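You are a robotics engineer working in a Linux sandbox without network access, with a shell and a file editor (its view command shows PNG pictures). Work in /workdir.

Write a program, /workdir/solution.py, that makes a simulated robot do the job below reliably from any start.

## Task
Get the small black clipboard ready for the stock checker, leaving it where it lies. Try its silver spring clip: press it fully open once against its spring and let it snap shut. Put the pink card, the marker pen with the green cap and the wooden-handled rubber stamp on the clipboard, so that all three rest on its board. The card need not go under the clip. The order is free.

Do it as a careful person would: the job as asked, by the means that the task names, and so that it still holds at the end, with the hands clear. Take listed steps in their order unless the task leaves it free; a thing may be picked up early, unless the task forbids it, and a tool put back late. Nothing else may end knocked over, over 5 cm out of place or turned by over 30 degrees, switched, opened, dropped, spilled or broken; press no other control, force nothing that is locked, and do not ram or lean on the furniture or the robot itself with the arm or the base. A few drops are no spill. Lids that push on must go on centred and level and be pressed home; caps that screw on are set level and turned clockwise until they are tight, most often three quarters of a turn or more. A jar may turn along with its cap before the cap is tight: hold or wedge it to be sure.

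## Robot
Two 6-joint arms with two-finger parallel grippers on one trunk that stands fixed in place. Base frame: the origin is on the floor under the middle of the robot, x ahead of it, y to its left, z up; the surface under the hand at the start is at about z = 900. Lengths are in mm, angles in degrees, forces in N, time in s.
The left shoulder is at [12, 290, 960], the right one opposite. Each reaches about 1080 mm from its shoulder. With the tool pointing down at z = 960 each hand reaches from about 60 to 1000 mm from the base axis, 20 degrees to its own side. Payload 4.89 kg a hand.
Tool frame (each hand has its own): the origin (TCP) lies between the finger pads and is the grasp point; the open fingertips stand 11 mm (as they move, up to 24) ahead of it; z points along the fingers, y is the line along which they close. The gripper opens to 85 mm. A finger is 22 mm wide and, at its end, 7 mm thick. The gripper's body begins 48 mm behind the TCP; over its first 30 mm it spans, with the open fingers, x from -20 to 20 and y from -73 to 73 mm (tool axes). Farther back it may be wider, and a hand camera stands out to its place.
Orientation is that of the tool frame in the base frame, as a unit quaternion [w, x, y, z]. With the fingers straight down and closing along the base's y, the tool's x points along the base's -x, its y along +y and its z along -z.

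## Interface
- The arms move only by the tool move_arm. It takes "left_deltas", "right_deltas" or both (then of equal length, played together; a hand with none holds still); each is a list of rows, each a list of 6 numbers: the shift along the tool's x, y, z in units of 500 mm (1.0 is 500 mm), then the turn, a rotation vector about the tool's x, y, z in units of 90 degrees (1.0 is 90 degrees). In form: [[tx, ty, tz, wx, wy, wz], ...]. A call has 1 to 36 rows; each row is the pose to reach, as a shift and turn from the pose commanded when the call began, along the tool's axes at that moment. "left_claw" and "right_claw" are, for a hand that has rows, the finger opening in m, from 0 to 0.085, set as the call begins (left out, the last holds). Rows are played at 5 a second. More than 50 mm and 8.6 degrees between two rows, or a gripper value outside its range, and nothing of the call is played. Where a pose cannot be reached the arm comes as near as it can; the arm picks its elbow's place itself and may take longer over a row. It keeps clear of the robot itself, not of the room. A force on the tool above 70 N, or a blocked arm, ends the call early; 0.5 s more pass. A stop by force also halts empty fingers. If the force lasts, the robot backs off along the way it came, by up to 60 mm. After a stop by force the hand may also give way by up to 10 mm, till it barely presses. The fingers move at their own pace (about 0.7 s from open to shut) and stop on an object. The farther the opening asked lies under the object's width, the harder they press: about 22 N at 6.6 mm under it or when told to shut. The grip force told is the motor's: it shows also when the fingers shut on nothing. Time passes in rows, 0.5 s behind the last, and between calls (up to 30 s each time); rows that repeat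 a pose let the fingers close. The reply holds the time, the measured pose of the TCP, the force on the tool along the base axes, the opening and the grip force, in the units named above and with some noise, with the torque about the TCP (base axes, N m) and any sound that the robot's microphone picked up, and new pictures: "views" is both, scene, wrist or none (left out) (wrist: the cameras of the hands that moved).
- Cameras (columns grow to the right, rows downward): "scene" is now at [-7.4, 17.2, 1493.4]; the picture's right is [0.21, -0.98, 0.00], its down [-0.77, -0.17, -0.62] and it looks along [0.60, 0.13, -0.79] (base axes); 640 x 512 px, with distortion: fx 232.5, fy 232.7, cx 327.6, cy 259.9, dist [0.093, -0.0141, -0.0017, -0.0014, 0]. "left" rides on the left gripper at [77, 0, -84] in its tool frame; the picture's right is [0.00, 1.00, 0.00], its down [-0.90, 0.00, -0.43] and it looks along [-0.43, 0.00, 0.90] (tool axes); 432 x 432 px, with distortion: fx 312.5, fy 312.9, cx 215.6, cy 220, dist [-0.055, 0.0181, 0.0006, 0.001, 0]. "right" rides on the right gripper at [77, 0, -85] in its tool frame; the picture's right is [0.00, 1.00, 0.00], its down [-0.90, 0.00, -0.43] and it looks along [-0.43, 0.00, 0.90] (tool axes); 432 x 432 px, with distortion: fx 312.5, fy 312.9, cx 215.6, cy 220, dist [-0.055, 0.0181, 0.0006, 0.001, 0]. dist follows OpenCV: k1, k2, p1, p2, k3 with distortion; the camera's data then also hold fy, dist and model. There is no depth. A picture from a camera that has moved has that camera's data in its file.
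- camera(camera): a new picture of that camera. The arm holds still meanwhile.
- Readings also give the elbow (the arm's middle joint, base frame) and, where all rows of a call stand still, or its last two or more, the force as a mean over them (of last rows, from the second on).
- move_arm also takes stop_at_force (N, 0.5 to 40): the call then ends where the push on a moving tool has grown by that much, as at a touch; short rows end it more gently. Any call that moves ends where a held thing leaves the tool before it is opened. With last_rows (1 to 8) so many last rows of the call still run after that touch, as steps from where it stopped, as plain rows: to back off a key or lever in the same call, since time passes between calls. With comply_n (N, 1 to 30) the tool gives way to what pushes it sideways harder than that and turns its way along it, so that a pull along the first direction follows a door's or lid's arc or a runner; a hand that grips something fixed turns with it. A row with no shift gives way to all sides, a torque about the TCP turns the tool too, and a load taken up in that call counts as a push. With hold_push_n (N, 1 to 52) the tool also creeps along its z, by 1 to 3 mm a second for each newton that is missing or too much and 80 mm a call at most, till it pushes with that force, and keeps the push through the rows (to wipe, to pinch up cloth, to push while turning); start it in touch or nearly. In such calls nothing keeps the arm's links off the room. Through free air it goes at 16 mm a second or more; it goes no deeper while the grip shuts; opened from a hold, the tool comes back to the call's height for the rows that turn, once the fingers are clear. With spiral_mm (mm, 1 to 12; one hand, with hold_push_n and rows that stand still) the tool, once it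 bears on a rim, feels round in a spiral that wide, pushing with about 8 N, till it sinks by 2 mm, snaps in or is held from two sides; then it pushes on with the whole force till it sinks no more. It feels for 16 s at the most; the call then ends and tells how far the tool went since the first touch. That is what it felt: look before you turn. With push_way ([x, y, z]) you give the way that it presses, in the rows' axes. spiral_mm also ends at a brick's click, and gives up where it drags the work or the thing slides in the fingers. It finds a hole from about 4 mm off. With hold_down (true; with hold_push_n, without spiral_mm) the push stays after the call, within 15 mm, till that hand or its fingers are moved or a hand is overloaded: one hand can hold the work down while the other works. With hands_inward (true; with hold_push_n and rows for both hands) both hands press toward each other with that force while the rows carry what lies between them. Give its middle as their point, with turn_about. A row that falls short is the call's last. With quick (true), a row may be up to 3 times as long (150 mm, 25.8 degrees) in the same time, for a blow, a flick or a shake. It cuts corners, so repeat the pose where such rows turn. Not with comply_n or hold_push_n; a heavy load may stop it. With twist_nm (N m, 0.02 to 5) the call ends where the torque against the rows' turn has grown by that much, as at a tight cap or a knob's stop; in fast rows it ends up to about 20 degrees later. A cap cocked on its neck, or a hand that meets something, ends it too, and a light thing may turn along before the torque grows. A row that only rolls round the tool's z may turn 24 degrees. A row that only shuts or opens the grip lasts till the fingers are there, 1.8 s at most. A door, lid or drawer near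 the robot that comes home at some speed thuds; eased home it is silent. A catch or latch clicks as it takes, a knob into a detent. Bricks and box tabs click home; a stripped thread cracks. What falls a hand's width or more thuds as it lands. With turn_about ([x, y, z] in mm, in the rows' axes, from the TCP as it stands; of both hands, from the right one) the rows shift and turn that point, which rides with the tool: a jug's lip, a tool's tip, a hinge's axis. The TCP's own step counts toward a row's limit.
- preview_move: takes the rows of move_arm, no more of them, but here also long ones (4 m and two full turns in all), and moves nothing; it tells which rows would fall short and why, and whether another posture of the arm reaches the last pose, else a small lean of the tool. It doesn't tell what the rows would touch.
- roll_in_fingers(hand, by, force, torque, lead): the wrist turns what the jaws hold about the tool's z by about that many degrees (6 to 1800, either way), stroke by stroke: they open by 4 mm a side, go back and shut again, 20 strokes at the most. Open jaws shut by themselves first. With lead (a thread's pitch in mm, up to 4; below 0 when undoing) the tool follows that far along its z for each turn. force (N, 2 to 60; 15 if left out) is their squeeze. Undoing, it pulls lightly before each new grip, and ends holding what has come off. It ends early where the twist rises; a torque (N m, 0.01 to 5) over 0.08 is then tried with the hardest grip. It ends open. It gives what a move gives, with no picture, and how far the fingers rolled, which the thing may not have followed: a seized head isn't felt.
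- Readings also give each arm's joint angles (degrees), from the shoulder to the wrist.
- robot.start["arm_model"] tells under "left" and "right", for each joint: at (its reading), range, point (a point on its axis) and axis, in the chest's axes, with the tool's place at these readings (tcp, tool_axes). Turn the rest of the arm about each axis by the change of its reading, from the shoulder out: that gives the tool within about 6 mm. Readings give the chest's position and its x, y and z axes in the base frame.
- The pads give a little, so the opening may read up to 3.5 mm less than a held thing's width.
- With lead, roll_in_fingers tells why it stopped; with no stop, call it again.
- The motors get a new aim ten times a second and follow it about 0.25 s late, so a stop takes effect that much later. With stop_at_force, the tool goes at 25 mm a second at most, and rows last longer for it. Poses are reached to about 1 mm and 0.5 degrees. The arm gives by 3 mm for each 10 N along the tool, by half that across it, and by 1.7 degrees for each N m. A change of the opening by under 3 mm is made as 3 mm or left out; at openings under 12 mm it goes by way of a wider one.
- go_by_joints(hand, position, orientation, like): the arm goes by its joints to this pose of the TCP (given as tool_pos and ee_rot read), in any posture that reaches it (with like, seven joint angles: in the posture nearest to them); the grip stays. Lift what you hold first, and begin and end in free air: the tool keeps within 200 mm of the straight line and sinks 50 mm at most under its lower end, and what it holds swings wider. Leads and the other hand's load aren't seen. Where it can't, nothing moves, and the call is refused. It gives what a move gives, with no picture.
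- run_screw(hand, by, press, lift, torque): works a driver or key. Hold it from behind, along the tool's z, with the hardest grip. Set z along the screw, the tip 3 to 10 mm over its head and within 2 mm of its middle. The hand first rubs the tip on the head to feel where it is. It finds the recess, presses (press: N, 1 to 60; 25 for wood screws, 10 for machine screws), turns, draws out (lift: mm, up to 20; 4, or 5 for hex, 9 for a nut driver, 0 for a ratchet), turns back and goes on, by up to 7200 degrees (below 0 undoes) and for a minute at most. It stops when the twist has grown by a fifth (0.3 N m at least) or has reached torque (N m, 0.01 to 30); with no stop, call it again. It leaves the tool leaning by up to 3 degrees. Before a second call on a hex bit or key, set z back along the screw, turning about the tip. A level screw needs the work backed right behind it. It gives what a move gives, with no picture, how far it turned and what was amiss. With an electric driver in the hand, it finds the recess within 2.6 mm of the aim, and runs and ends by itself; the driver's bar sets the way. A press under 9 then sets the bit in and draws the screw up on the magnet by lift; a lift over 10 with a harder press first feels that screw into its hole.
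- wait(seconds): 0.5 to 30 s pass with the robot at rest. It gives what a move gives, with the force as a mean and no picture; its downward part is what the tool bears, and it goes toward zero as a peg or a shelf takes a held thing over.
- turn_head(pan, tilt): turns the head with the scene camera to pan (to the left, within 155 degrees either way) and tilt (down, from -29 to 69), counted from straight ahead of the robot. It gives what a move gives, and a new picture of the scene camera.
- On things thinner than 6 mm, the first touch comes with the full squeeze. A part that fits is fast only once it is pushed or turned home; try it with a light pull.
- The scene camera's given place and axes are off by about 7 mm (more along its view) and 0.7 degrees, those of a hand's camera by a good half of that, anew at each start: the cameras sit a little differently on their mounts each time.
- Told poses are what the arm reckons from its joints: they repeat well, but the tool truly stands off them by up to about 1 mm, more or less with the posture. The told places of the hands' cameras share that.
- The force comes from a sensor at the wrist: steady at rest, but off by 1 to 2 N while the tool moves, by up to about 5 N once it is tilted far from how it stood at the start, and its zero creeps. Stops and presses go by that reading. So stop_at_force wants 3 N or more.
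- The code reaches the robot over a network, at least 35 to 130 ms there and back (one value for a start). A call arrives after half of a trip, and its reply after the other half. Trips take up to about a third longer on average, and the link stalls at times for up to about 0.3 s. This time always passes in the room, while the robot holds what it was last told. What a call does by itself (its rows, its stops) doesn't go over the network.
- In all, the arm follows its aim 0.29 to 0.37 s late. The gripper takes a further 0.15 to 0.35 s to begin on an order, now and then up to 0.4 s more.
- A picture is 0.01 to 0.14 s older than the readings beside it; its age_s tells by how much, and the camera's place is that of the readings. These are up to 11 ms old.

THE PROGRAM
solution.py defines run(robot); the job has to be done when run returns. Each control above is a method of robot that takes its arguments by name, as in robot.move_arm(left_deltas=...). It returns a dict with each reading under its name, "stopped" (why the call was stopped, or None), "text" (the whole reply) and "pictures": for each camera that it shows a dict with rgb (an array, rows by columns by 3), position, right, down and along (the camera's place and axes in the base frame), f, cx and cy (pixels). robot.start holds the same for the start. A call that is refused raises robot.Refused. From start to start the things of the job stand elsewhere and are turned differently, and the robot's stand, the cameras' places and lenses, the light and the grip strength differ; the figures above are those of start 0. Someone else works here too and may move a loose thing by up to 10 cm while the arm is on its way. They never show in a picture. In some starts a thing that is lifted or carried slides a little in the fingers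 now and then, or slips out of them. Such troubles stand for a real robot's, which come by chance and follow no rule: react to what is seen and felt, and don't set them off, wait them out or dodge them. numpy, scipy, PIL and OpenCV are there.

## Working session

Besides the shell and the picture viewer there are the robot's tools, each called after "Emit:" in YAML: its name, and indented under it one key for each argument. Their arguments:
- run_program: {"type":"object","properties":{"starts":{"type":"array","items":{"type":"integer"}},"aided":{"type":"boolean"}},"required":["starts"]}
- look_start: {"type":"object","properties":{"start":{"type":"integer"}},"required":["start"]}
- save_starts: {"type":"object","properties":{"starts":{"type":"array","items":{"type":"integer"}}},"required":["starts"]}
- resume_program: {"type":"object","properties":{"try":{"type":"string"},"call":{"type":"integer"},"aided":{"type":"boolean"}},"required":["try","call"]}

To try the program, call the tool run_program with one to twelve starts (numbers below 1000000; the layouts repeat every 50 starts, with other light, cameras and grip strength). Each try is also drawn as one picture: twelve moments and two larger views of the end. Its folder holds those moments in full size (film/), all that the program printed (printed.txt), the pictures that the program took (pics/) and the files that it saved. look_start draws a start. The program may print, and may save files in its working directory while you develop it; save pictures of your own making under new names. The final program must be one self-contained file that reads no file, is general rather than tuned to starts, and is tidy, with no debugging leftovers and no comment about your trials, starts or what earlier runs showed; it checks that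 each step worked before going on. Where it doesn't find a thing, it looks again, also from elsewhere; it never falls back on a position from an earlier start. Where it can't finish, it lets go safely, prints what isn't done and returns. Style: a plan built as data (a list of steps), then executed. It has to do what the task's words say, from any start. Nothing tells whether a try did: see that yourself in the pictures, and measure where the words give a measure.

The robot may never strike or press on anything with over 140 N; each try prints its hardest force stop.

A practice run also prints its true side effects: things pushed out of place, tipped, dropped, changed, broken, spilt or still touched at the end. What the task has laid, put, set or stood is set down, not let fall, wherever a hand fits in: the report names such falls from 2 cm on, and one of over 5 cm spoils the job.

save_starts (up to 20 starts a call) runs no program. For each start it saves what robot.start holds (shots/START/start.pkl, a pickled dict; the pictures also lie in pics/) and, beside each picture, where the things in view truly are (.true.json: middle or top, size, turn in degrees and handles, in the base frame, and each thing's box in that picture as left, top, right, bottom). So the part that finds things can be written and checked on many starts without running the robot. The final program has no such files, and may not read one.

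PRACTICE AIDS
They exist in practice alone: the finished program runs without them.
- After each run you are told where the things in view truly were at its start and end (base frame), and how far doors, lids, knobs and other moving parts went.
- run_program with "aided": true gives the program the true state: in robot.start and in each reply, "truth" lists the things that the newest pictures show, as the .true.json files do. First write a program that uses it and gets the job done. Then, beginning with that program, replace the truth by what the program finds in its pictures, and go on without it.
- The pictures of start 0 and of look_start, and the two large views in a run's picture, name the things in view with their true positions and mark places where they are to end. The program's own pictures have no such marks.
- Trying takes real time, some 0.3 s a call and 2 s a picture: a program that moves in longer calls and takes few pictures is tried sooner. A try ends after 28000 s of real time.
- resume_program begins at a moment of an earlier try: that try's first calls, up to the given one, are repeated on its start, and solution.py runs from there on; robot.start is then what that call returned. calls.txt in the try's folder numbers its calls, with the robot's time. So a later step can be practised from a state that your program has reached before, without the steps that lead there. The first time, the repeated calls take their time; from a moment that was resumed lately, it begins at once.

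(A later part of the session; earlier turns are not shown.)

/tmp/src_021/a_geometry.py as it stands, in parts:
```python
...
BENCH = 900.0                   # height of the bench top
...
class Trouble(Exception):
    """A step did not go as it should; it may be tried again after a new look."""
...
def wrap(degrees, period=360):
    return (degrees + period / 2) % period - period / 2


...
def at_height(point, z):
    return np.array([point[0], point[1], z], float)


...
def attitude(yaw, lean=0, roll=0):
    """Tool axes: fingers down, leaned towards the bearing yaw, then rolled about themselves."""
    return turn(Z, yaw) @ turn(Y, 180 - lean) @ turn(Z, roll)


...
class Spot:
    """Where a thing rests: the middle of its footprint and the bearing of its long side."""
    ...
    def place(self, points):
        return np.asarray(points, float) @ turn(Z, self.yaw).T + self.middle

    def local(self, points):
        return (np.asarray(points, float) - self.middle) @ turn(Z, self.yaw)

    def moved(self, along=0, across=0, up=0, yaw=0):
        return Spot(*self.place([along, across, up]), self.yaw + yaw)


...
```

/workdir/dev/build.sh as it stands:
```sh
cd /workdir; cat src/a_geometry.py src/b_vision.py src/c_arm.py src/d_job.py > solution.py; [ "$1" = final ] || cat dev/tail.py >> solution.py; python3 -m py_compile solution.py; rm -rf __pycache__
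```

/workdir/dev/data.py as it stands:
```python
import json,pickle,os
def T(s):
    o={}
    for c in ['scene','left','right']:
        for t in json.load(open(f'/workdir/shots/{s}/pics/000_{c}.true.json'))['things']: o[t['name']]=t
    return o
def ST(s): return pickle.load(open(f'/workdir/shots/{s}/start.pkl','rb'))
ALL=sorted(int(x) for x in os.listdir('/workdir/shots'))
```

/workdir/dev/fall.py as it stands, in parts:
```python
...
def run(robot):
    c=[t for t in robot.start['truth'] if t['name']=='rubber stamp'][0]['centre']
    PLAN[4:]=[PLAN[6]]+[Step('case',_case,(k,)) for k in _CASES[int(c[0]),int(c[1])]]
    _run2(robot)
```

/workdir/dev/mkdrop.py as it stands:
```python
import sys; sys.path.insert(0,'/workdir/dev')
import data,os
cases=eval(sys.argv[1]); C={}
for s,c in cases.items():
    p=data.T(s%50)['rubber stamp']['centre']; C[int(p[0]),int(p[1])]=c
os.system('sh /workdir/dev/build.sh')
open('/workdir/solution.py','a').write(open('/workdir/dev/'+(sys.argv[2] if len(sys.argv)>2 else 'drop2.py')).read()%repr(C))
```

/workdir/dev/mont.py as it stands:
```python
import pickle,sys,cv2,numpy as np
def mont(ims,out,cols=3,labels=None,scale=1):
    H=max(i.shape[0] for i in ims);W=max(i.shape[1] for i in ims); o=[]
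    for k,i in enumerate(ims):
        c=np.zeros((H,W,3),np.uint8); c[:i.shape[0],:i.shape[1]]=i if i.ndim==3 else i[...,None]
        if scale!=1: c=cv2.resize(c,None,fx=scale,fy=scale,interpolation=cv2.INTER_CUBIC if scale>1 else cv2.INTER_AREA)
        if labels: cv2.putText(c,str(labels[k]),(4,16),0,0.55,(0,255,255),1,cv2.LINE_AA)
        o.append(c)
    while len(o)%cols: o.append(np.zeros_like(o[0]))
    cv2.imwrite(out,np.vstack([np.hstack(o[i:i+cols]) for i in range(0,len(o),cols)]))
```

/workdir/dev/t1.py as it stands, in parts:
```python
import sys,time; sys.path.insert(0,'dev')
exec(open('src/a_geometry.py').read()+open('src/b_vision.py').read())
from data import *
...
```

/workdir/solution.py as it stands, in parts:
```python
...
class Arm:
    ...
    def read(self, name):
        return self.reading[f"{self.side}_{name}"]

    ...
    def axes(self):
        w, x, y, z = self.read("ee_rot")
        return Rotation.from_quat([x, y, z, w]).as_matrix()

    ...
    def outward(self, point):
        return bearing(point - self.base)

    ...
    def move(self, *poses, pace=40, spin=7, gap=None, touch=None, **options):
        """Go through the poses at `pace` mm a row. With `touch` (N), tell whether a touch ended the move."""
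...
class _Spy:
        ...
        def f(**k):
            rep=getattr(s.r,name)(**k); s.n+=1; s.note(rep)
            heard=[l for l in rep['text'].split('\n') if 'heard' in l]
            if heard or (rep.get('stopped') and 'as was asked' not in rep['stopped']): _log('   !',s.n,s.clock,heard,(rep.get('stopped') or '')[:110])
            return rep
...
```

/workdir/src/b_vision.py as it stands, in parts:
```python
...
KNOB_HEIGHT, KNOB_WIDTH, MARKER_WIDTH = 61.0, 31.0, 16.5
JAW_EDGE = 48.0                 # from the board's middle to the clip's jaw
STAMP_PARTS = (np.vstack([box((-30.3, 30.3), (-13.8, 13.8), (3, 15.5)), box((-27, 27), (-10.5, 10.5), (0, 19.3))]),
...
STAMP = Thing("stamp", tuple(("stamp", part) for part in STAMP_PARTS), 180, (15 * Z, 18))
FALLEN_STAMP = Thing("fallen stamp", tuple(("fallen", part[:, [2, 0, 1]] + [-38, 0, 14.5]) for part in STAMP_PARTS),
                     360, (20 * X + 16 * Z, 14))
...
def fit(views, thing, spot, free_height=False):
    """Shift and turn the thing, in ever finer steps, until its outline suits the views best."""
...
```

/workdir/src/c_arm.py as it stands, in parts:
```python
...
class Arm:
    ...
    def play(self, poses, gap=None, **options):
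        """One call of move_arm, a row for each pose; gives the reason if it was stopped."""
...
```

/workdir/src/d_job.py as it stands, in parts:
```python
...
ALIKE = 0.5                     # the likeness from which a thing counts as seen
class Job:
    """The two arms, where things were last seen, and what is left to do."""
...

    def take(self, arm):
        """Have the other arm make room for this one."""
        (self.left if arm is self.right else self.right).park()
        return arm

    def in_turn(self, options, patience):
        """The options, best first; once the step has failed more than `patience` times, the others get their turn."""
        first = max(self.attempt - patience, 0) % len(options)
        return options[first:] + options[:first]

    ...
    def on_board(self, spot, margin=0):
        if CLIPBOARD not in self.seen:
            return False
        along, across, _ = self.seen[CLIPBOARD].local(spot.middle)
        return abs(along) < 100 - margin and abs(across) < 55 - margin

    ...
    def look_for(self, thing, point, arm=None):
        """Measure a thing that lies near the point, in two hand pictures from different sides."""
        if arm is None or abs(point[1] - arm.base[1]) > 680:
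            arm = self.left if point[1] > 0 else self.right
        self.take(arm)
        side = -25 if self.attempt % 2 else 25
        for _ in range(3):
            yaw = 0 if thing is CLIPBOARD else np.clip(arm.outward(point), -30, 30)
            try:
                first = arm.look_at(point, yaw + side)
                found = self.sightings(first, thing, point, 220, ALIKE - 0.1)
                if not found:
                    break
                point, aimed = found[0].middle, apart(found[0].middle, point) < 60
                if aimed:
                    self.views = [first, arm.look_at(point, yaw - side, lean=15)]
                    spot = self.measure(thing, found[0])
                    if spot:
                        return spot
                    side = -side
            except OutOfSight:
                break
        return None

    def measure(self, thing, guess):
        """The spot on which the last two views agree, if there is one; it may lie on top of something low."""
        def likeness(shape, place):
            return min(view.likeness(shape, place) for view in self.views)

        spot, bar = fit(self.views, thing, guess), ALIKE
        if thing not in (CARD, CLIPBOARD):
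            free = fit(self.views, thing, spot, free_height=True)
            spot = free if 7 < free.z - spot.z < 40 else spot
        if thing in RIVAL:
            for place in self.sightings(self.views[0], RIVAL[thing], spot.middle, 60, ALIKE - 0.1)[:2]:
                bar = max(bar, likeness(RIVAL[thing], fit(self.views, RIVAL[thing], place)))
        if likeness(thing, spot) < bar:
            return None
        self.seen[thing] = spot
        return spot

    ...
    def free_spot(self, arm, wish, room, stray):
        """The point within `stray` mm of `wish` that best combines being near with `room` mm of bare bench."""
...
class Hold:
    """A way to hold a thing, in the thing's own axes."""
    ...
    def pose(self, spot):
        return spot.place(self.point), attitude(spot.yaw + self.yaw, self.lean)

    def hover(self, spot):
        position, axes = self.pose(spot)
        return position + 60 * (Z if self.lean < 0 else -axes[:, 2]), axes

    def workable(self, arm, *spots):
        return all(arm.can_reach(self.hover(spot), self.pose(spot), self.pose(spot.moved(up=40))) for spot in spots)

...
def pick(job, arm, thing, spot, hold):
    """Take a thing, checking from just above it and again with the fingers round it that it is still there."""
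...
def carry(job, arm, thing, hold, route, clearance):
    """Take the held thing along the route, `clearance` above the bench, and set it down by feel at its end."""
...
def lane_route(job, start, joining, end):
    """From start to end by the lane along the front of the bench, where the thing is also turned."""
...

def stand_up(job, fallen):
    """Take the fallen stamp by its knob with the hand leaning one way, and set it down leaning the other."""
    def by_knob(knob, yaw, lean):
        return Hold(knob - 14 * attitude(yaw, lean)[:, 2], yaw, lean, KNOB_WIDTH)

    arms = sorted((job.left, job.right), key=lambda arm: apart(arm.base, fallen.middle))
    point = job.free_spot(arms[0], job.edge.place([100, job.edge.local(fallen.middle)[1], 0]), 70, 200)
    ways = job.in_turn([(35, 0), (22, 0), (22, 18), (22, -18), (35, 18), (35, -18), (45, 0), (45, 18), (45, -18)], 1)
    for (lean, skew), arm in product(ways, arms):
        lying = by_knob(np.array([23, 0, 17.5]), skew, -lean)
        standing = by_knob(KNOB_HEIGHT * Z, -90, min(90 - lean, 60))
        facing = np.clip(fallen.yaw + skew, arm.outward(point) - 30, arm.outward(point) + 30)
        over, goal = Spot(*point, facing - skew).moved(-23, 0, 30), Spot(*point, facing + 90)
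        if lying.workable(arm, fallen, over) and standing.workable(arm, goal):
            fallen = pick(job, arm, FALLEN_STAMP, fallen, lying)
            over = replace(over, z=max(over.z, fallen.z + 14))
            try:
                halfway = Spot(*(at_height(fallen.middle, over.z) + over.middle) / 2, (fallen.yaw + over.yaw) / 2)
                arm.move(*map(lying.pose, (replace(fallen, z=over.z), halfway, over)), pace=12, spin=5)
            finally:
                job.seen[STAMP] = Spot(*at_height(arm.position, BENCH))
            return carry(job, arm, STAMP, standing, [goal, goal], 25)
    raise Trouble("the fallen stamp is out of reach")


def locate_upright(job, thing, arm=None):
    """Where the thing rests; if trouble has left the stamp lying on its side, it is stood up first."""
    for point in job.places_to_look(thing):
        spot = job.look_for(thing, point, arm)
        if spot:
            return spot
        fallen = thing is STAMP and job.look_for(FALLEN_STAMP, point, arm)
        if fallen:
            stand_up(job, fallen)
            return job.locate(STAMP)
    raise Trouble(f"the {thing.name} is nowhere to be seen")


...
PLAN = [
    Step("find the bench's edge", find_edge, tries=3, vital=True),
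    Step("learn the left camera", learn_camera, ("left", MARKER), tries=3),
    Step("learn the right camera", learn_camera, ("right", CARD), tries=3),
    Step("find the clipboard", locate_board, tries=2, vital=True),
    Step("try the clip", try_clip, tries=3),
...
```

```bash
cd /workdir && python3 - <<'E'
p='src/d_job.py'; s=open(p).read()
a=s.index('def stand_up(job, fallen):'); b=s.index('def locate_upright(')
s=s[:a]+'''def knob_hold(knob, yaw, lean):
    """The knob between the very fingertips, which leaves room to lean far."""
    return Hold(knob - 14 * attitude(yaw, lean)[:, 2], yaw, lean, KNOB_WIDTH)


def lay_at_edge(job, arm, fallen):
    """Bring the fallen stamp to the bench's edge, knob inwards, where a leaning hand has room."""
    across = job.edge.local(fallen.middle)[1]
    point = job.free_spot(arm, job.edge.place([30, across, 0]), 70, 200)
    laid = Spot(*point, arm.outward(point))
    astray = wrap(fallen.yaw - laid.yaw)
    for skew, lean in product(job.in_turn([0, 25, -25], 1), (0, -20, 20, -40, 40)):
        hold = knob_hold(FALLEN_KNOB, skew - astray / 7, lean)
        if hold.workable(arm, fallen, laid):
            fallen = pick(job, arm, FALLEN_STAMP, replace(fallen, yaw=laid.yaw + astray), hold)
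            job.seen[STAMP] = laid
            carry(job, arm, FALLEN_STAMP, hold, lane_route(job, fallen, across, laid), 30)
            return laid
    raise Trouble("the fallen stamp is out of reach")


def stand_up(job, fallen):
    """Take the fallen stamp by its knob with the hand leaning one way, and set it down leaning the other."""
    arm = job.left if fallen.y > 0 else job.right
    lying, standing = knob_hold(FALLEN_KNOB, 0, -32), knob_hold(KNOB_HEIGHT * Z, -90, 58)
    laid = pick(job, arm, FALLEN_STAMP, lay_at_edge(job, arm, fallen), lying)
    arm.move(lying.pose(laid.moved(up=30)), pace=8)
    carry(job, arm, STAMP, standing, [laid.moved(yaw=90)] * 2, 25)


'''+s[b:]
s=s.replace('''        return position + 60 * (Z if self.lean < 0 else -axes[:, 2]), axes
''','''        return position - 60 * axes[:, 2], axes
''')
open(p,'w').write(s)
p='src/b_vision.py'; s=open(p).read()
s=s.replace('''JAW_EDGE = 48.0 ''','''FALLEN_KNOB = np.array([23.0, 0.0, 17.5])       # the knob's middle when the stamp lies on its side
JAW_EDGE = 48.0 ''')
open(p,'w').write(s)
p='src/a_geometry.py'; s=open(p).read()
s=s.replace('''JAW_EDGE = 48.0 ''','''FALLEN_KNOB = np.array([23.0, 0.0, 17.5])       # the knob's middle when the stamp lies on its side
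JAW_EDGE = 48.0 ''')
open(p,'w').write(s)
E
grep -n "FALLEN_KNOB =" src/*.py; sed -n 1,200p dev/fall.py | head -5; python3 dev/mkdrop.py '{5:[(-220,-63,9),(-170,-40,-60),(-300,100,175)],7:[(-150,-18,-12),(-170,-18,60),(-200,-80,-20)],13:[(-185,-60,5),(-140,-18,165),(-240,-90,-90)],18:[(-60,0,-12),(-160,-18,-100),(-40,0,160)],9:[(-30,0,-12),(-250,250,-150),(-130,-10,-12)]}' fall.py; python3 - <<'E'
p='/workdir/solution.py'; s=open(p).read()
s=s.replace("    PLAN[4:]=[PLAN[6]]","    Job.places_to_look=lambda j,t,f=Job.places_to_look: __import__('itertools').islice(f(j,t),4)\n    PLAN[4:]=[PLAN[6]]")
open(p,'w').write(s)
E
```

```text
src/b_vision.py:18:FALLEN_KNOB = np.array([23.0, 0.0, 17.5])       # the knob's middle when the stamp lies on its side


# ======== recovery test: the stamp is laid on its side at given places
_CASES=%s
def _knob(knob,yaw,lean): return Hold(knob-14*attitude(yaw,lean)[:,2],yaw,lean,KNOB_WIDTH)
```

Emit:
run_program:
  starts: [5,7,13,18,9]
  aided: true

```text
start 5: the program ran to its end; ended at 636 s after 318 calls; force stops 0; side effects: none; picture: runs/035_start5/film.png
truly, at the start (base frame, mm): small clipboard clip middle [909.0, -191.0, 920.0], turned to -0.0 degrees (shut 0.0, open 25.0); index card middle [642.0, -119.0, 901.0], turned 113.0 degrees; small clipboard middle [835.0, -175.0, 909.0], turned -102.0 degrees; marker pen middle [680.0, 327.0, 908.0], turned 0.0 degrees; rubber stamp middle [739.0, 452.0, 939.0], turned -4.0 degrees; white label roll middle [793.0, -319.0, 958.0], turned -90.0 degrees; white label roll middle [757.0, -403.0, 958.0], turned -90.0 degrees; sachet middle [614.0, 186.0, 908.0]; low open carton middle [780.0, -362.0, 952.0], turned -107.0 degrees; marker cap middle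 [680.0, 272.0, 910.0], turned 0.0 degrees; label roll middle [815.0, -55.0, 929.0], turned -70.0 degrees; sachet middle [644.0, 76.0, 908.0]; label roll middle [738.0, 110.0, 937.0], turned -80.0 degrees; handwritten note middle [605.0, -565.0, 900.0], its own corners [[570.0, -491.0, 901.0], [542.0, -618.0, 900.0], [640.0, -639.0, 900.0], [667.0, -512.0, 900.0]], 100% lying open; label roll middle [828.0, 55.0, 929.0], turned -20.0 degrees
truly, at the end (base frame, mm): small clipboard clip middle [909.0, -191.0, 920.0], turned to -0.0 degrees (shut 0.0, open 25.0); index card middle [642.0, -119.0, 901.0], turned 113.0 degrees; small clipboard middle [835.0, -175.0, 909.0], turned -102.0 degrees; marker pen middle [680.0, 327.0, 908.0], turned 0.0 degrees; rubber stamp middle [560.0, -105.0, 939.0], turned -58.0 degrees; handwritten note middle [605.0, -565.0, 900.0], its own corners [[570.0, -491.0, 901.0], [542.0, -618.0, 900.0], [640.0, -639.0, 900.0], [667.0, -512.0, 900.0]], 100% lying open; white label roll middle [757.0, -403.0, 958.0], turned -90.0 degrees; marker cap middle [680.0, 272.0, 910.0], turned 0.0 degrees; marker cap middle [552.0, 800.0, 910.0], turned -90.0 degrees; sachet middle [611.0, 183.0, 907.0]
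truly, parts that move: small clipboard clip turns from 0 (shut) to 25 (open) degrees: -0 at the start, -0 to -0 on the way, -0 at the end; tape gun pressure roller turns from 0 (shut) to 360 (open) degrees: -0 at the start, -0 to -0 on the way, -0 at the end
bring the stamp over: it slipped out of the fingers
case: TEST laid (-220, -63, 9)
  up at (561.8,-91.0,900.0,-57.5) attempt 1
case: TEST laid (-170, -40, -60)
  up at (564.3,-205.2,900.0,-71.8) attempt 1
case: TEST laid (-300, 100, 175)
  up at (560.0,-103.2,900.0,-58.8) attempt 1
Not done: the card is not on the board; the marker is not on the board; the stamp is not on the board; the clip has not been tried

start 7: the program ran to its end; ended at 694 s after 358 calls; force stops 0; side effects: none; picture: runs/035_start7/film.png
truly, at the start (base frame, mm): small clipboard clip middle [859.0, -191.0, 920.0], turned to -0.0 degrees (shut 0.0, open 25.0); index card middle [496.0, -36.0, 901.0], turned -18.0 degrees; small clipboard middle [785.0, -175.0, 909.0], turned -102.0 degrees; marker pen middle [630.0, 327.0, 908.0], turned 0.0 degrees; rubber stamp middle [784.0, 387.0, 939.0], turned 131.0 degrees; marker cap middle [630.0, 272.0, 910.0], turned 0.0 degrees; sachet middle [564.0, 186.0, 908.0]; label roll middle [688.0, 110.0, 937.0], turned -80.0 degrees; sachet middle [594.0, 76.0, 908.0]; label roll middle [778.0, 55.0, 929.0], turned -20.0 degrees; white label roll middle [743.0, -319.0, 958.0], turned -90.0 degrees; white label roll middle [707.0, -403.0, 958.0], turned -90.0 degrees; low open carton middle [730.0, -362.0, 952.0], turned -107.0 degrees; label roll middle [765.0, -55.0, 929.0], turned -70.0 degrees; wad of clear bags middle [890.0, 53.0, 963.0]
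truly, at the end (base frame, mm): small clipboard clip middle [859.0, -191.0, 920.0], turned to -0.0 degrees (shut 0.0, open 25.0); index card middle [496.0, -36.0, 901.0], turned -18.0 degrees; small clipboard middle [785.0, -175.0, 909.0], turned -102.0 degrees; marker pen middle [630.0, 327.0, 908.0], turned 0.0 degrees; rubber stamp middle [514.0, -208.0, 939.0], turned 115.0 degrees; handwritten note middle [555.0, -565.0, 900.0], its own corners [[520.0, -491.0, 901.0], [492.0, -618.0, 900.0], [590.0, -639.0, 900.0], [617.0, -512.0, 900.0]], 100% lying open; white label roll middle [707.0, -403.0, 958.0], turned -90.0 degrees; marker cap middle [630.0, 272.0, 910.0], turned 0.0 degrees; low open carton middle [730.0, -362.0, 952.0], turned -107.0 degrees; marker cap middle [502.0, 800.0, 910.0], turned -90.0 degrees; sachet middle [564.0, 186.0, 908.0]; white label roll middle [743.0, -319.0, 958.0], turned -90.0 degrees; marker pen middle [557.0, 800.0, 908.0], turned -90.0 degrees
truly, parts that move: small clipboard clip turns from 0 (shut) to 25 (open) degrees: -0 at the start, -0 to -0 on the way, -0 at the end; tape gun pressure roller turns from 0 (shut) to 360 (open) degrees: -0 at the start, -0 to -0 on the way, -0 at the end
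case: TEST laid (-150, -18, -12)
case: the fallen stamp is no longer where it was
  up at (514.5,-148.8,900.0,-58.8) attempt 2
case: TEST laid (-170, -18, 60)
  up at (514.4,-134.2,900.0,-56.2) attempt 1
case: TEST laid (-200, -80, -20)
case: the fingers met something on the way to the fallen stamp
  up at (515.0,-207.7,900.0,-65.2) attempt 2
Not done: the card is not on the board; the marker is not on the board; the stamp is not on the board; the clip has not been tried

start 13: the program ran to its end; ended at 763 s after 413 calls; force stops 0; side effects: none; picture: runs/035_start13/film.png
truly, at the start (base frame, mm): small clipboard clip middle [859.0, -291.0, 920.0], turned to -0.0 degrees (shut 0.0, open 25.0); index card middle [498.0, -299.0, 901.0], turned -97.0 degrees; small clipboard middle [785.0, -275.0, 909.0], turned -102.0 degrees; marker pen middle [630.0, 227.0, 908.0], turned 0.0 degrees; rubber stamp middle [694.0, 129.0, 939.0], turned -63.0 degrees; white label roll middle [707.0, -503.0, 958.0], turned -90.0 degrees; white label roll middle [743.0, -419.0, 958.0], turned -90.0 degrees; low open carton middle [730.0, -462.0, 952.0], turned -107.0 degrees; sachet middle [564.0, 86.0, 908.0]; sachet middle [594.0, -24.0, 908.0]; marker cap middle [630.0, 172.0, 910.0], turned 0.0 degrees; label roll middle [688.0, 10.0, 937.0], turned -80.0 degrees; handwritten note middle [555.0, -665.0, 900.0], its own corners [[519.0, -591.0, 901.0], [492.0, -718.0, 900.0], [590.0, -739.0, 900.0], [617.0, -612.0, 900.0]], 100% lying open; label roll middle [765.0, -155.0, 929.0], turned -70.0 degrees; label roll middle [778.0, -45.0, 929.0], turned -20.0 degrees; small open carton middle [1015.0, -365.0, 950.0], turned -99.0 degrees
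truly, at the end (base frame, mm): small clipboard clip middle [859.0, -291.0, 920.0], turned to -0.0 degrees (shut 0.0, open 25.0); index card middle [496.0, -300.0, 901.0], turned -98.0 degrees; small clipboard middle [785.0, -275.0, 909.0], turned -102.0 degrees; marker pen middle [630.0, 227.0, 908.0], turned 0.0 degrees; rubber stamp middle [518.0, -319.0, 941.0], turned -76.0 degrees; marker cap middle [502.0, 700.0, 910.0], turned -90.0 degrees; handwritten note middle [555.0, -665.0, 900.0], its own corners [[519.0, -591.0, 901.0], [492.0, -718.0, 900.0], [590.0, -739.0, 900.0], [617.0, -612.0, 900.0]], 100% lying open; white label roll middle [706.0, -503.0, 958.0], turned -90.0 degrees; marker pen middle [557.0, 700.0, 908.0], turned -90.0 degrees; low open carton middle [729.0, -462.0, 952.0], turned -107.0 degrees; white label roll middle [742.0, -419.0, 958.0], turned -90.0 degrees
truly, parts that move: small clipboard clip turns from 0 (shut) to 25 (open) degrees: -0 at the start, -0 to -0 on the way, -0 at the end; tape gun pressure roller turns from 0 (shut) to 360 (open) degrees: -0 at the start, -0 to -0 on the way, -0 at the end; tape gun tape roll turns from 0 (shut) to 360 (open) degrees: 0.1 at the start, 0.1 to 0.1 on the way, 0.1 at the end; order box short right flap turns from 0 (shut) to 190 (open) degrees: 102 at the start, 102 to 102 on the way, 102 at the end
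case: TEST laid (-185, -60, 5)
  up at (520.6,-210.2,900.0,-68.0) attempt 1
case: TEST laid (-140, -18, 165)
  up at (520.4,-256.4,900.0,-71.8) attempt 1
case: TEST laid (-240, -90, -90)
case: the stamp is nowhere to be seen
case: it slipped out of the fingers
case: the fingers met something on the way to the fallen stamp
  up at (519.2,-318.5,900.0,-76.5) attempt 4
Not done: the card is not on the board; the marker is not on the board; the stamp is not on the board; the clip has not been tried

start 18: the program ran to its end; ended at 1298 s after 946 calls; force stops 0; side effects: none; picture: runs/035_start18/film.png
truly, at the start (base frame, mm): small clipboard clip middle [809.0, -191.0, 920.0], turned to -0.0 degrees (shut 0.0, open 25.0); index card middle [515.0, -115.0, 901.0], turned 71.0 degrees; small clipboard middle [735.0, -175.0, 909.0], turned -102.0 degrees; marker pen middle [580.0, 327.0, 908.0], turned 0.0 degrees; rubber stamp middle [690.0, 298.0, 939.0], turned 15.0 degrees; marker cap middle [580.0, 272.0, 910.0], turned 0.0 degrees; white label roll middle [693.0, -319.0, 958.0], turned -90.0 degrees; white label roll middle [657.0, -403.0, 958.0], turned -90.0 degrees; low open carton middle [680.0, -362.0, 952.0], turned -107.0 degrees; sachet middle [514.0, 186.0, 908.0]; label roll middle [638.0, 110.0, 937.0], turned -80.0 degrees; sachet middle [544.0, 76.0, 908.0]; label roll middle [728.0, 55.0, 929.0], turned -20.0 degrees; label roll middle [715.0, -55.0, 929.0], turned -70.0 degrees; handwritten note middle [505.0, -565.0, 900.0], its own corners [[470.0, -491.0, 901.0], [442.0, -618.0, 900.0], [540.0, -639.0, 900.0], [567.0, -512.0, 900.0]], 100% lying open; wad of clear bags middle [840.0, 53.0, 963.0]
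truly, at the end (base frame, mm): small clipboard clip middle [841.0, -200.0, 920.0], turned to -0.0 degrees (shut 0.0, open 25.0); index card middle [515.0, -115.0, 901.0], turned 71.0 degrees; small clipboard middle [767.0, -183.0, 909.0], turned -103.0 degrees; marker pen middle [580.0, 327.0, 908.0], turned 0.0 degrees; rubber stamp middle [628.0, -121.0, 916.0], turned -102.0 degrees; handwritten note middle [505.0, -565.0, 900.0], its own corners [[470.0, -491.0, 901.0], [442.0, -618.0, 900.0], [540.0, -639.0, 900.0], [567.0, -512.0, 900.0]], 100% lying open; white label roll middle [657.0, -403.0, 958.0], turned -90.0 degrees; marker cap middle [580.0, 272.0, 910.0], turned 0.0 degrees; low open carton middle [680.0, -362.0, 952.0], turned -107.0 degrees; white label roll middle [693.0, -319.0, 958.0], turned -90.0 degrees; sachet middle [514.0, 186.0, 908.0]; marker cap middle [452.0, 800.0, 910.0], turned -90.0 degrees; marker pen middle [507.0, 800.0, 908.0], turned -90.0 degrees
truly, parts that move: small clipboard clip turns from 0 (shut) to 25 (open) degrees: -0 at the start, -0 to -0 on the way, -0 at the end; tape gun pressure roller turns from 0 (shut) to 360 (open) degrees: -0 at the start, -0 to -0 on the way, -0 at the end; tape gun tape roll turns from 0 (shut) to 360 (open) degrees: 0.1 at the start, 0.1 to 0.1 on the way, 0.1 at the end; order box short right flap turns from 0 (shut) to 190 (open) degrees: 102 at the start, 102 to 102 on the way, 102 at the end
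case: TEST laid (-60, 0, -12)
case: the stamp is nowhere to be seen
case: the fallen stamp is no longer where it was
case: the stamp is nowhere to be seen
case: the stamp is nowhere to be seen
case: the stamp is nowhere to be seen
case: the stamp is nowhere to be seen
case: the stamp is nowhere to be seen
case: the stamp is nowhere to be seen
case: the stamp is nowhere to be seen
case: the stamp is nowhere to be seen
case: the stamp is nowhere to be seen
case: the stamp is nowhere to be seen
case: the stamp is nowhere to be seen
case: the stamp is nowhere to be seen
case: the stamp is nowhere to be seen
case: the stamp is nowhere to be seen
case: the stamp is nowhere to be seen
Not done: the card is not on the board; the marker is not on the board; the stamp is not on the board; the clip has not been tried

start 9: the program ran to its end; ended at 717 s after 361 calls; force stops 0; side effects: black folder was pushed out of place; picture: runs/035_start9/film.png
truly, at the start (base frame, mm): small clipboard clip middle [909.0, -241.0, 920.0], turned to -0.0 degrees (shut 0.0, open 25.0); index card middle [635.0, -135.0, 901.0], turned -108.0 degrees; small clipboard middle [835.0, -225.0, 909.0], turned -102.0 degrees; marker pen middle [680.0, 277.0, 908.0], turned 0.0 degrees; rubber stamp middle [1031.0, 344.0, 939.0], turned 169.0 degrees; white label roll middle [793.0, -369.0, 958.0], turned -90.0 degrees; white label roll middle [757.0, -453.0, 958.0], turned -90.0 degrees; low open carton middle [780.0, -412.0, 952.0], turned -107.0 degrees; sachet middle [614.0, 136.0, 908.0]; marker cap middle [680.0, 222.0, 910.0], turned 0.0 degrees; sachet middle [644.0, 26.0, 908.0]; handwritten note middle [605.0, -615.0, 900.0], its own corners [[569.0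, -541.0, 901.0], [542.0, -668.0, 900.0], [640.0, -689.0, 900.0], [667.0, -562.0, 900.0]], 100% lying open; label roll middle [815.0, -105.0, 929.0], turned -70.0 degrees; label roll middle [738.0, 60.0, 937.0], turned -80.0 degrees
truly, at the end (base frame, mm): small clipboard clip middle [967.0, -250.0, 920.0], turned to -0.0 degrees (shut 0.0, open 25.0); index card middle [712.0, -119.0, 901.0], turned -51.0 degrees; small clipboard middle [893.0, -234.0, 909.0], turned -102.0 degrees; marker pen middle [676.0, 276.0, 908.0], turned 3.0 degrees; rubber stamp middle [558.0, -218.0, 939.0], turned 127.0 degrees; handwritten note middle [605.0, -615.0, 900.0], its own corners [[569.0, -541.0, 901.0], [542.0, -668.0, 900.0], [640.0, -689.0, 900.0], [667.0, -562.0, 900.0]], 100% lying open; marker cap middle [552.0, 750.0, 910.0], turned -90.0 degrees; white label roll middle [757.0, -453.0, 958.0], turned -90.0 degrees; marker pen middle [607.0, 750.0, 908.0], turned -90.0 degrees; low open carton middle [780.0, -412.0, 952.0], turned -107.0 degrees
truly, parts that move: small clipboard clip turns from 0 (shut) to 25 (open) degrees: -0 at the start, -0 to -0 on the way, -0 at the end; tape gun pressure roller turns from 0 (shut) to 360 (open) degrees: -0 at the start, -0 to -0 on the way, -0 at the end; tape gun tape roll turns from 0 (shut) to 360 (open) degrees: 0.1 at the start, 0.1 to 0.1 on the way, 0.1 at the end
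bring the stamp over: it slipped out of the fingers
case: TEST laid (-30, 0, -12)
  up at (582.2,-202.7,900.0,-68.2) attempt 1
case: the right arm fell short
case: the left arm fell short
  up at (566.6,-191.8,900.0,-62.2) attempt 2
case: TEST laid (-130, -10, -12)
case: it slipped out of the fingers
  up at (559.1,-216.3,900.0,-52.8) attempt 2
Not done: the card is not on the board; the marker is not on the board; the stamp is not on the board; the clip has not been tried
```

```bash
cd /workdir && grep -v clutter runs/035_start9/log.txt | sed -n '/[0-9] case/,$p' | cut -c1-130 | grep -v "measure stamp None" | head -64; echo; grep -v clutter runs/035_start18/log.txt | sed -n '/[0-9] case/,$p' | cut -c1-130 | head -40
```

```text
89 167.8 case
   93 measure stamp (592.5,-296.4,900.0,-44.8) [0.97, 0.87] err(1.5,1.6,0.0,-0.8)
   96 confirm stamp d [0. 0.] 0.0 0.94 0.94 err(1.5,1.6,0.0,-0.8)
   98 confirm stamp d [0.7 0.3] 0.0 0.82 0.82 err(2.2,1.9,0.0,-0.8)
     99 grip 0 [ 592.3 -296.   964.1] 31.1 35.8
     103 grip 43 [ 592.6 -296.7  964.4] 43.1 0.0
   109 measure stamp (591.9,-294.8,900.0,-89.8) [0.97, 0.9] err(0.9,2.2,0.0,0.2)
     113 grip 0 [ 580.8 -295.1  969. ] 30.5 35.7
     116 grip 45 [ 584.5 -171.1  926.6] 44.8 0.1
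   122 measure fallen stamp (552.6,-169.3,900.0,-0.5) [0.87, 0.85] 
   125 confirm fallen stamp d [ 0.5 -0.5] 0.0 0.85 0.85 
   127 confirm fallen stamp d [0.5 0.2] 0.0 0.77 0.77 
     128 grip 0 [ 576.2 -170.2  928.2] 31.1 35.9
     132 grip 43 [ 828.2 -222.3  940.4] 43.1 0.1
## case: TEST laid (-30, 0, -12)
   147 measure fallen stamp (801.9,-215.9,912.0,-10.0) [0.72, 0.58] 
   free [ 522.4 -213.4  900. ] [ 562.4 -213.4  900. ]
   152 confirm fallen stamp d [ 0.5 -0. ] -1.0 0.68 0.68 
   154 confirm fallen stamp d [0.5 0.9] -0.5 0.62 0.62 
     155 grip 0 [ 825.1 -220.6  944.6] 31.1 35.7
     159 grip 43 [ 584.3 -203.8  932.7] 43.7 0.1
   164 confirm fallen stamp d [0.3 1.4] 1.0 0.78 0.78 
   166 confirm fallen stamp d [0.4 0.4] 0.2 0.75 0.75 
     167 grip 0 [ 590.9 -199.6  929.8] 30.8 35.9
     172 grip 42 [ 552.2 -216.4  970.5] 42.8 0.1
   178 measure stamp (582.2,-202.7,900.0,-68.2) [0.97, 0.96] err(1.2,2.3,0.0,-0.2)
##   up at (582.2,-202.7,900.0,-68.2) attempt 1
178 349.1 case
   182 measure stamp (581.9,-202.8,900.0,-68.0) [0.97, 0.93] err(0.9,2.2,0.0,0.0)
     186 grip 0 [ 571.4 -207.3  969.1] 30.5 35.5
     189 grip 45 [ 584.3 -171.1  926.1] 44.8 0.0
   195 measure fallen stamp (552.4,-169.4,900.0,0.5) [0.86, 0.83] 
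   198 confirm fallen stamp d [ 0.5 -0.4] -0.5 0.84 0.84 
   200 confirm fallen stamp d [0.5 0. ] -0.2 0.78 0.78 
     201 grip 0 [ 575.4 -169.8  928.5] 31.1 35.9
## case: the right arm fell short
     207 grip 43 [596.8 -11.4 928.2] 43.1 0.0
   226 measure fallen stamp (614.1,2.0,909.8,-149.8) [0.58, 0.52] 
   free [524.3   2.8 900. ] [564.3 -93.2 900. ]
   231 confirm fallen stamp d [3.3 0.4] 2.0 0.55 0.55 
   233 confirm fallen stamp d [-0.1  1.5] 0.2 0.49 0.49 
     234 grip 0 [598.1  -9.7 941.6] 28.8 35.7
     238 grip 41 [ 580.4 -109.7  942. ] 40.3 0.1
## case: the left arm fell short
   257 measure fallen stamp (564.7,-91.5,900.0,-46.8) [0.88, 0.85] 
   free [523.5 -91.2 900. ] [ 563.5 -191.2  900. ]
   262 confirm fallen stamp d [0.4 0.1] -0.2 0.85 0.85 
   264 confirm fallen stamp d [0.4 0.1] -0.8 0.75 0.75 
     265 grip 0 [ 581.6 -108.5  931.8] 33.6 35.4
     269 grip 45 [ 585.1 -181.9  932.1] 45.6 0.1
   274 confirm fallen stamp d [-0.3 -3.3] 4.5 0.77 0.77 
   276 confirm fallen stamp d [0.3 0.5] 0.8 0.73 0.73 
     277 grip 0 [ 589.5 -179.8  929.5] 30.8 35.8
     282 grip 43 [ 553.2 -200.4  968.8] 43.1 0.0
   288 measure stamp (566.6,-191.8,900.0,-62.2) [0.97, 0.93] err(1.6,2.2,0.0,-0.2)
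##   up at (566.6,-191.8,900.0,-62.2) attempt 2
288 574.8 case
   292 measure stamp (566.8,-191.8,900.0,-62.2) [0.97, 0.92] err(1.8,2.2,0.0,-0.2)
     296 grip 0 [ 556.8 -197.3  969.3] 30.5 35.4
     299 grip 45 [ 583.8 -170.9  925.6] 44.8 0.0
   305 measure fallen stamp (552.4,-169.3,900.0,0.5) [0.87, 0.85] 
   308 confirm fallen stamp d [ 0.  -0.5] -0.5 0.84 0.84 
   310 confirm fallen stamp d [0.2 0.2] -0.2 0.78 0.78 
     311 grip 0 [ 575.6 -170.3  928.4] 31.1 35.8

70 122.3 case
   74 measure stamp (491.3,-250.3,900.0,-30.8) [0.79, 0.79] err(0.3,-0.3,0.0,-0.8)
   77 confirm stamp d [0.8 1.3] -1.0 0.79 0.79 err(1.1,1.1,0.0,-1.8)
   79 confirm stamp d [1.  1.1] 1.0 0.79 0.79 err(2.1,2.2,0.0,-0.8)
     80 grip 0 [ 492.4 -248.6  963.8] 31.3 39.5
     84 grip 42 [ 492.5 -249.4  959.6] 42.4 0.2
   90 measure stamp (489.0,-253.4,900.0,-81.8) [0.91, 0.81] err(-0.0,-0.4,0.0,-0.8)
     94 grip 0 [ 477.4 -254.3  969.4] 30.5 40.1
     97 grip 45 [ 481.9 -127.   929. ] 44.8 0.1
   103 measure fallen stamp (448.3,-127.2,900.0,-0.5) [0.72, 0.72] 
   106 confirm fallen stamp d [0.3 0.2] -0.5 0.66 0.66 
   108 confirm fallen stamp d [-0.5 -0.2] 0.0 0.59 0.59 
     109 grip 0 [ 471.  -127.7  928.2] 31.3 39.6
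     113 grip 43 [ 697.9 -169.1  938. ] 43.2 0.0
## case: TEST laid (-60, 0, -12)
   120 measure stamp None [0.62, 0.28] 
   128 measure fallen stamp None [0.56, 0.44] 
   132 measure fallen stamp None [0.55, 0.45] 
   136 measure fallen stamp None [0.54, 0.47] 
   149 measure stamp None [0.61, 0.3] 
   153 measure stamp None [0.48, 0.39] 
   157 measure stamp None [0.61, 0.29] 
   161 measure fallen stamp None [0.54, 0.43] 
   165 measure fallen stamp None [0.51, 0.45] 
   169 measure fallen stamp None [0.55, 0.46] 
   176 measure stamp None [0.41, 0.14] 
   180 measure stamp None [0.42, 0.23] 
## case: the stamp is nowhere to be seen
   192 measure stamp None [0.5, 0.36] 
   196 measure stamp None [0.59, 0.29] 
   200 measure stamp None [0.46, 0.38] 
   204 measure fallen stamp None [0.51, 0.46] 
   208 measure fallen stamp None [0.53, 0.44] 
   212 measure fallen stamp None [0.54, 0.47] 
   218 measure stamp None [0.53, 0.37] 
   222 measure stamp None [0.6, 0.29] 
   228 measure fallen stamp None [0.55, 0.47] 
   232 measure fallen stamp None [0.54, 0.44] 
   236 measure fallen stamp None [0.52, 0.45] 
   249 measure stamp None [0.51, 0.16] 
```

```bash
cd /workdir && cat > dev/bycall.py <<'E'
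import sys,glob,os; sys.path.insert(0,'/workdir/dev')
from mont import *
sc=float(sys.argv[1]); ims=[]; names=[]
for spec in sys.argv[2:]:
    r,a,b=spec.split(':'); d='/workdir/runs/'+r
    calls=[int(l.split()[0]) for l in open(d+'/calls.txt') if l.split()[-1] in('camera','turn_head') or ' turn_head' in l]
    fs=sorted(glob.glob(d+'/pics/*.png'),key=lambda f:int(os.path.basename(f).split('_')[0]))[3:]
    for c,f in zip(calls,fs):
        if int(a)<=c<=int(b) and 'scene' not in f: ims.append(cv2.imread(f)); names.append(f'{r[9:]}:{c}({os.path.basename(f)[:5]})')
mont(ims,'/workdir/view/a.png',int(1300/(432*sc)),names,sc)
E
python3 dev/bycall.py 0.5 035_start9:120:123 035_start9:144:155 035_start9:303:325 035_start18:101:104 035_start18:126:133
```

```text
(no output)
```

View /workdir/view/a.png

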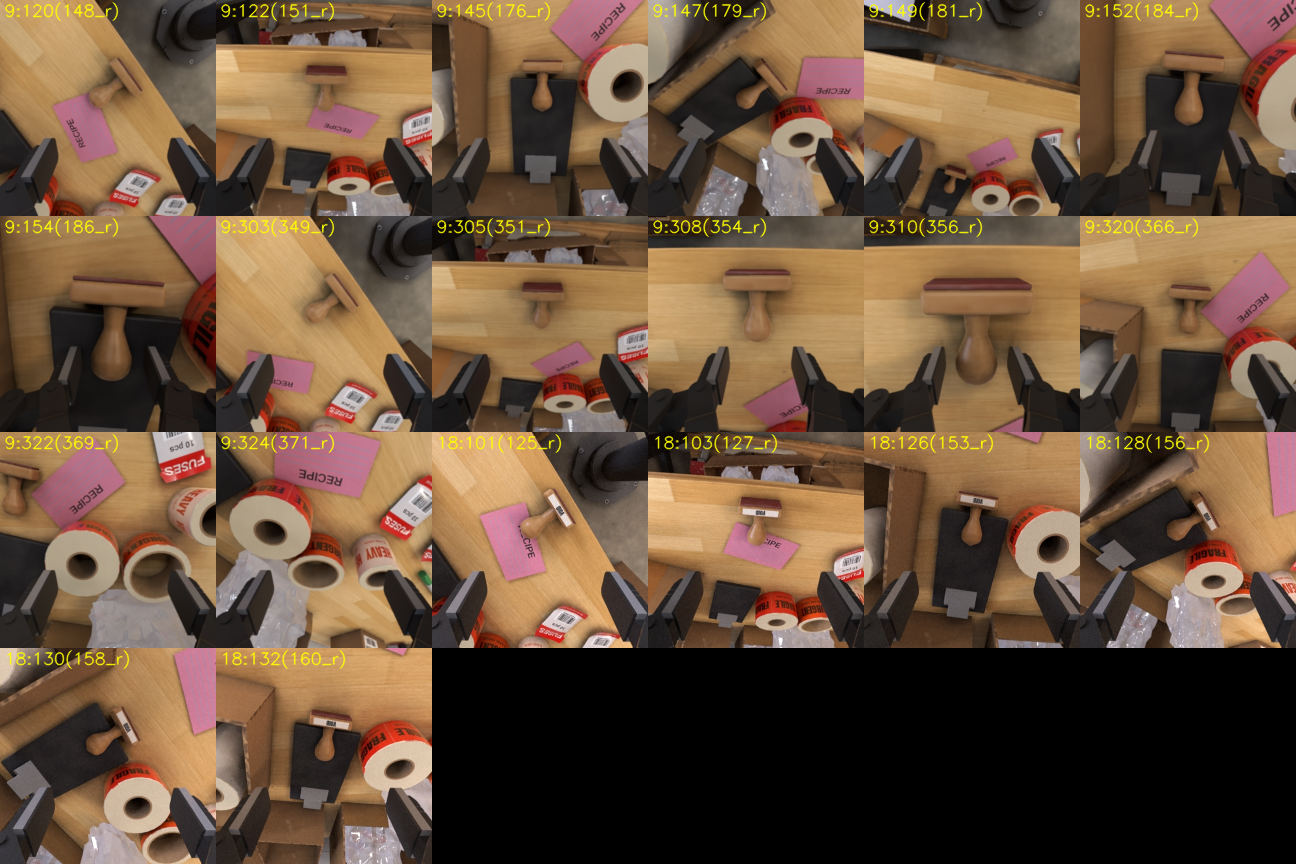

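```bash
cd /workdir && python3 - <<'E'
p='src/d_job.py'; s=open(p).read()
s=s.replace('''    def take(self, arm):
''','''    def nearest(self, point):
        return self.left if point[1] > 0 else self.right

    def take(self, arm):
''')
s=s.replace("            arm = self.left if point[1] > 0 else self.right\n","            arm = self.nearest(point)\n")
s=s.replace('''def lay_at_edge(job, arm, fallen):
    """Bring the fallen stamp to the bench's edge, knob inwards, where a leaning hand has room."""
    across = job.edge.local(fallen.middle)[1]
''','''def lay_at_edge(job, fallen):
    """Bring the fallen stamp to the bench's edge, knob inwards, where a leaning hand has room."""
    arm, across = job.nearest(fallen.middle), job.edge.local(fallen.middle)[1]
''')
s=s.replace("    laid = Spot(*point, arm.outward(point))\n","    laid = Spot(*point, job.nearest(point).outward(point))\n")
s=s.replace('''    arm = job.left if fallen.y > 0 else job.right
    lying, standing = knob_hold(FALLEN_KNOB, 0, -32), knob_hold(KNOB_HEIGHT * Z, -90, 58)
    laid = pick(job, arm, FALLEN_STAMP, lay_at_edge(job, arm, fallen), lying)
''','''    lying, standing = knob_hold(FALLEN_KNOB, 0, -32), knob_hold(KNOB_HEIGHT * Z, -90, 58)
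    laid = lay_at_edge(job, fallen)
    arm = job.nearest(laid.middle)
    laid = pick(job, arm, FALLEN_STAMP, laid, lying)
''')
s=s.replace("        spot, bar = fit(self.views, thing, guess), ALIKE\n","        spot, bar = fit(self.views, thing, guess), ALIKE - 0.1 if thing is FALLEN_STAMP else ALIKE\n")
open(p,'w').write(s)
E
cat dev/drop.py | head -40
```

```text
_carry=carry; _dropped=set()
def carry(job,arm,thing,hold,route,clearance):
    if thing not in _dropped and arm is job.left:
        _dropped.add(thing)
        key=int(_R[0].x0); dy=_DROPS[key][thing is MARKER]
        y=dy+job.seen[CLIPBOARD].y+225
        a,b=route[1],route[3]; sh=(y-a.y)/(b.y-a.y)
        at=Spot(a.x,y,BENCH+clearance,a.yaw+sh*(b.yaw-a.yaw))
        arm.move(*(hold.pose(replace(s,z=BENCH+clearance)) for s in (route[0],route[1],at)),pace=22,spin=5)
        job.seen[thing]=replace(at,z=BENCH); arm.grip(arm.gap+25)
        raise Trouble('TEST dropped')
    return _carry(job,arm,thing,hold,route,clearance)
_DROPS={784:(182,136),828:(100,172),739:(62,26),695:(-8,100)}
_run2=run
def run(robot):
    _Spy.x0=[t for t in robot.start['truth'] if t['name']=='rubber stamp'][0]['centre'][0]
    _run2(robot)
PLAN=[PLAN[i] for i in (0,1,2,3,6,7,8)]
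```

```bash
cd /workdir && cat > dev/drop3.py <<'E'


# ======== recovery test: the stamp is let go on the move
_CASES=%s
_left=[]
_carry=carry
def carry(job,arm,thing,hold,route,clearance):
    phase='R' if job.on_board(route[-1]) else 'L'
    if thing is STAMP and clearance>=30 and _left and _left[0][0]==phase:
        share=_left.pop(0)[1]; h=max(BENCH+clearance,route[0].z+14)
        arm.move(hold.pose(replace(route[0],z=h)),pace=8)
        rows=arm.rows([hold.pose(replace(s,z=h)) for s in route[1:]],22,5)
        way=np.cumsum([np.linalg.norm(b[0]-a[0]) for a,b in zip(rows,rows[1:])]); k=int(np.searchsorted(way,share*way[-1]))+1
        try:
            arm.move(*rows[:k],pace=23,spin=5.5); arm.holding=False; arm.play(rows[k:k+3],38)
        finally: job.seen[thing]=Spot(*at_height(arm.position,route[-1].z),route[-1].yaw)
        raise Trouble(f'TEST dropped {phase} {share}')
    return _carry(job,arm,thing,hold,route,clearance)
_run2=run
def run(robot):
    c=[t for t in robot.start['truth'] if t['name']=='rubber stamp'][0]['centre']
    _left[:]=_CASES[int(c[0]),int(c[1])]; _run2(robot)
E
python3 dev/mkdrop.py "{55:[('L',.5),('R',.25)],57:[('L',.15),('R',.45)],63:[('L',.8),('R',.6)],68:[('L',.35),('R',.1)],59:[('L',.1),('R',.35)],20:[('L',.65),('R',.7)],22:[('L',.25),('R',.52)],24:[('L',.9),('R',.18)]}" drop3.py
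```

```text
(no output)
```

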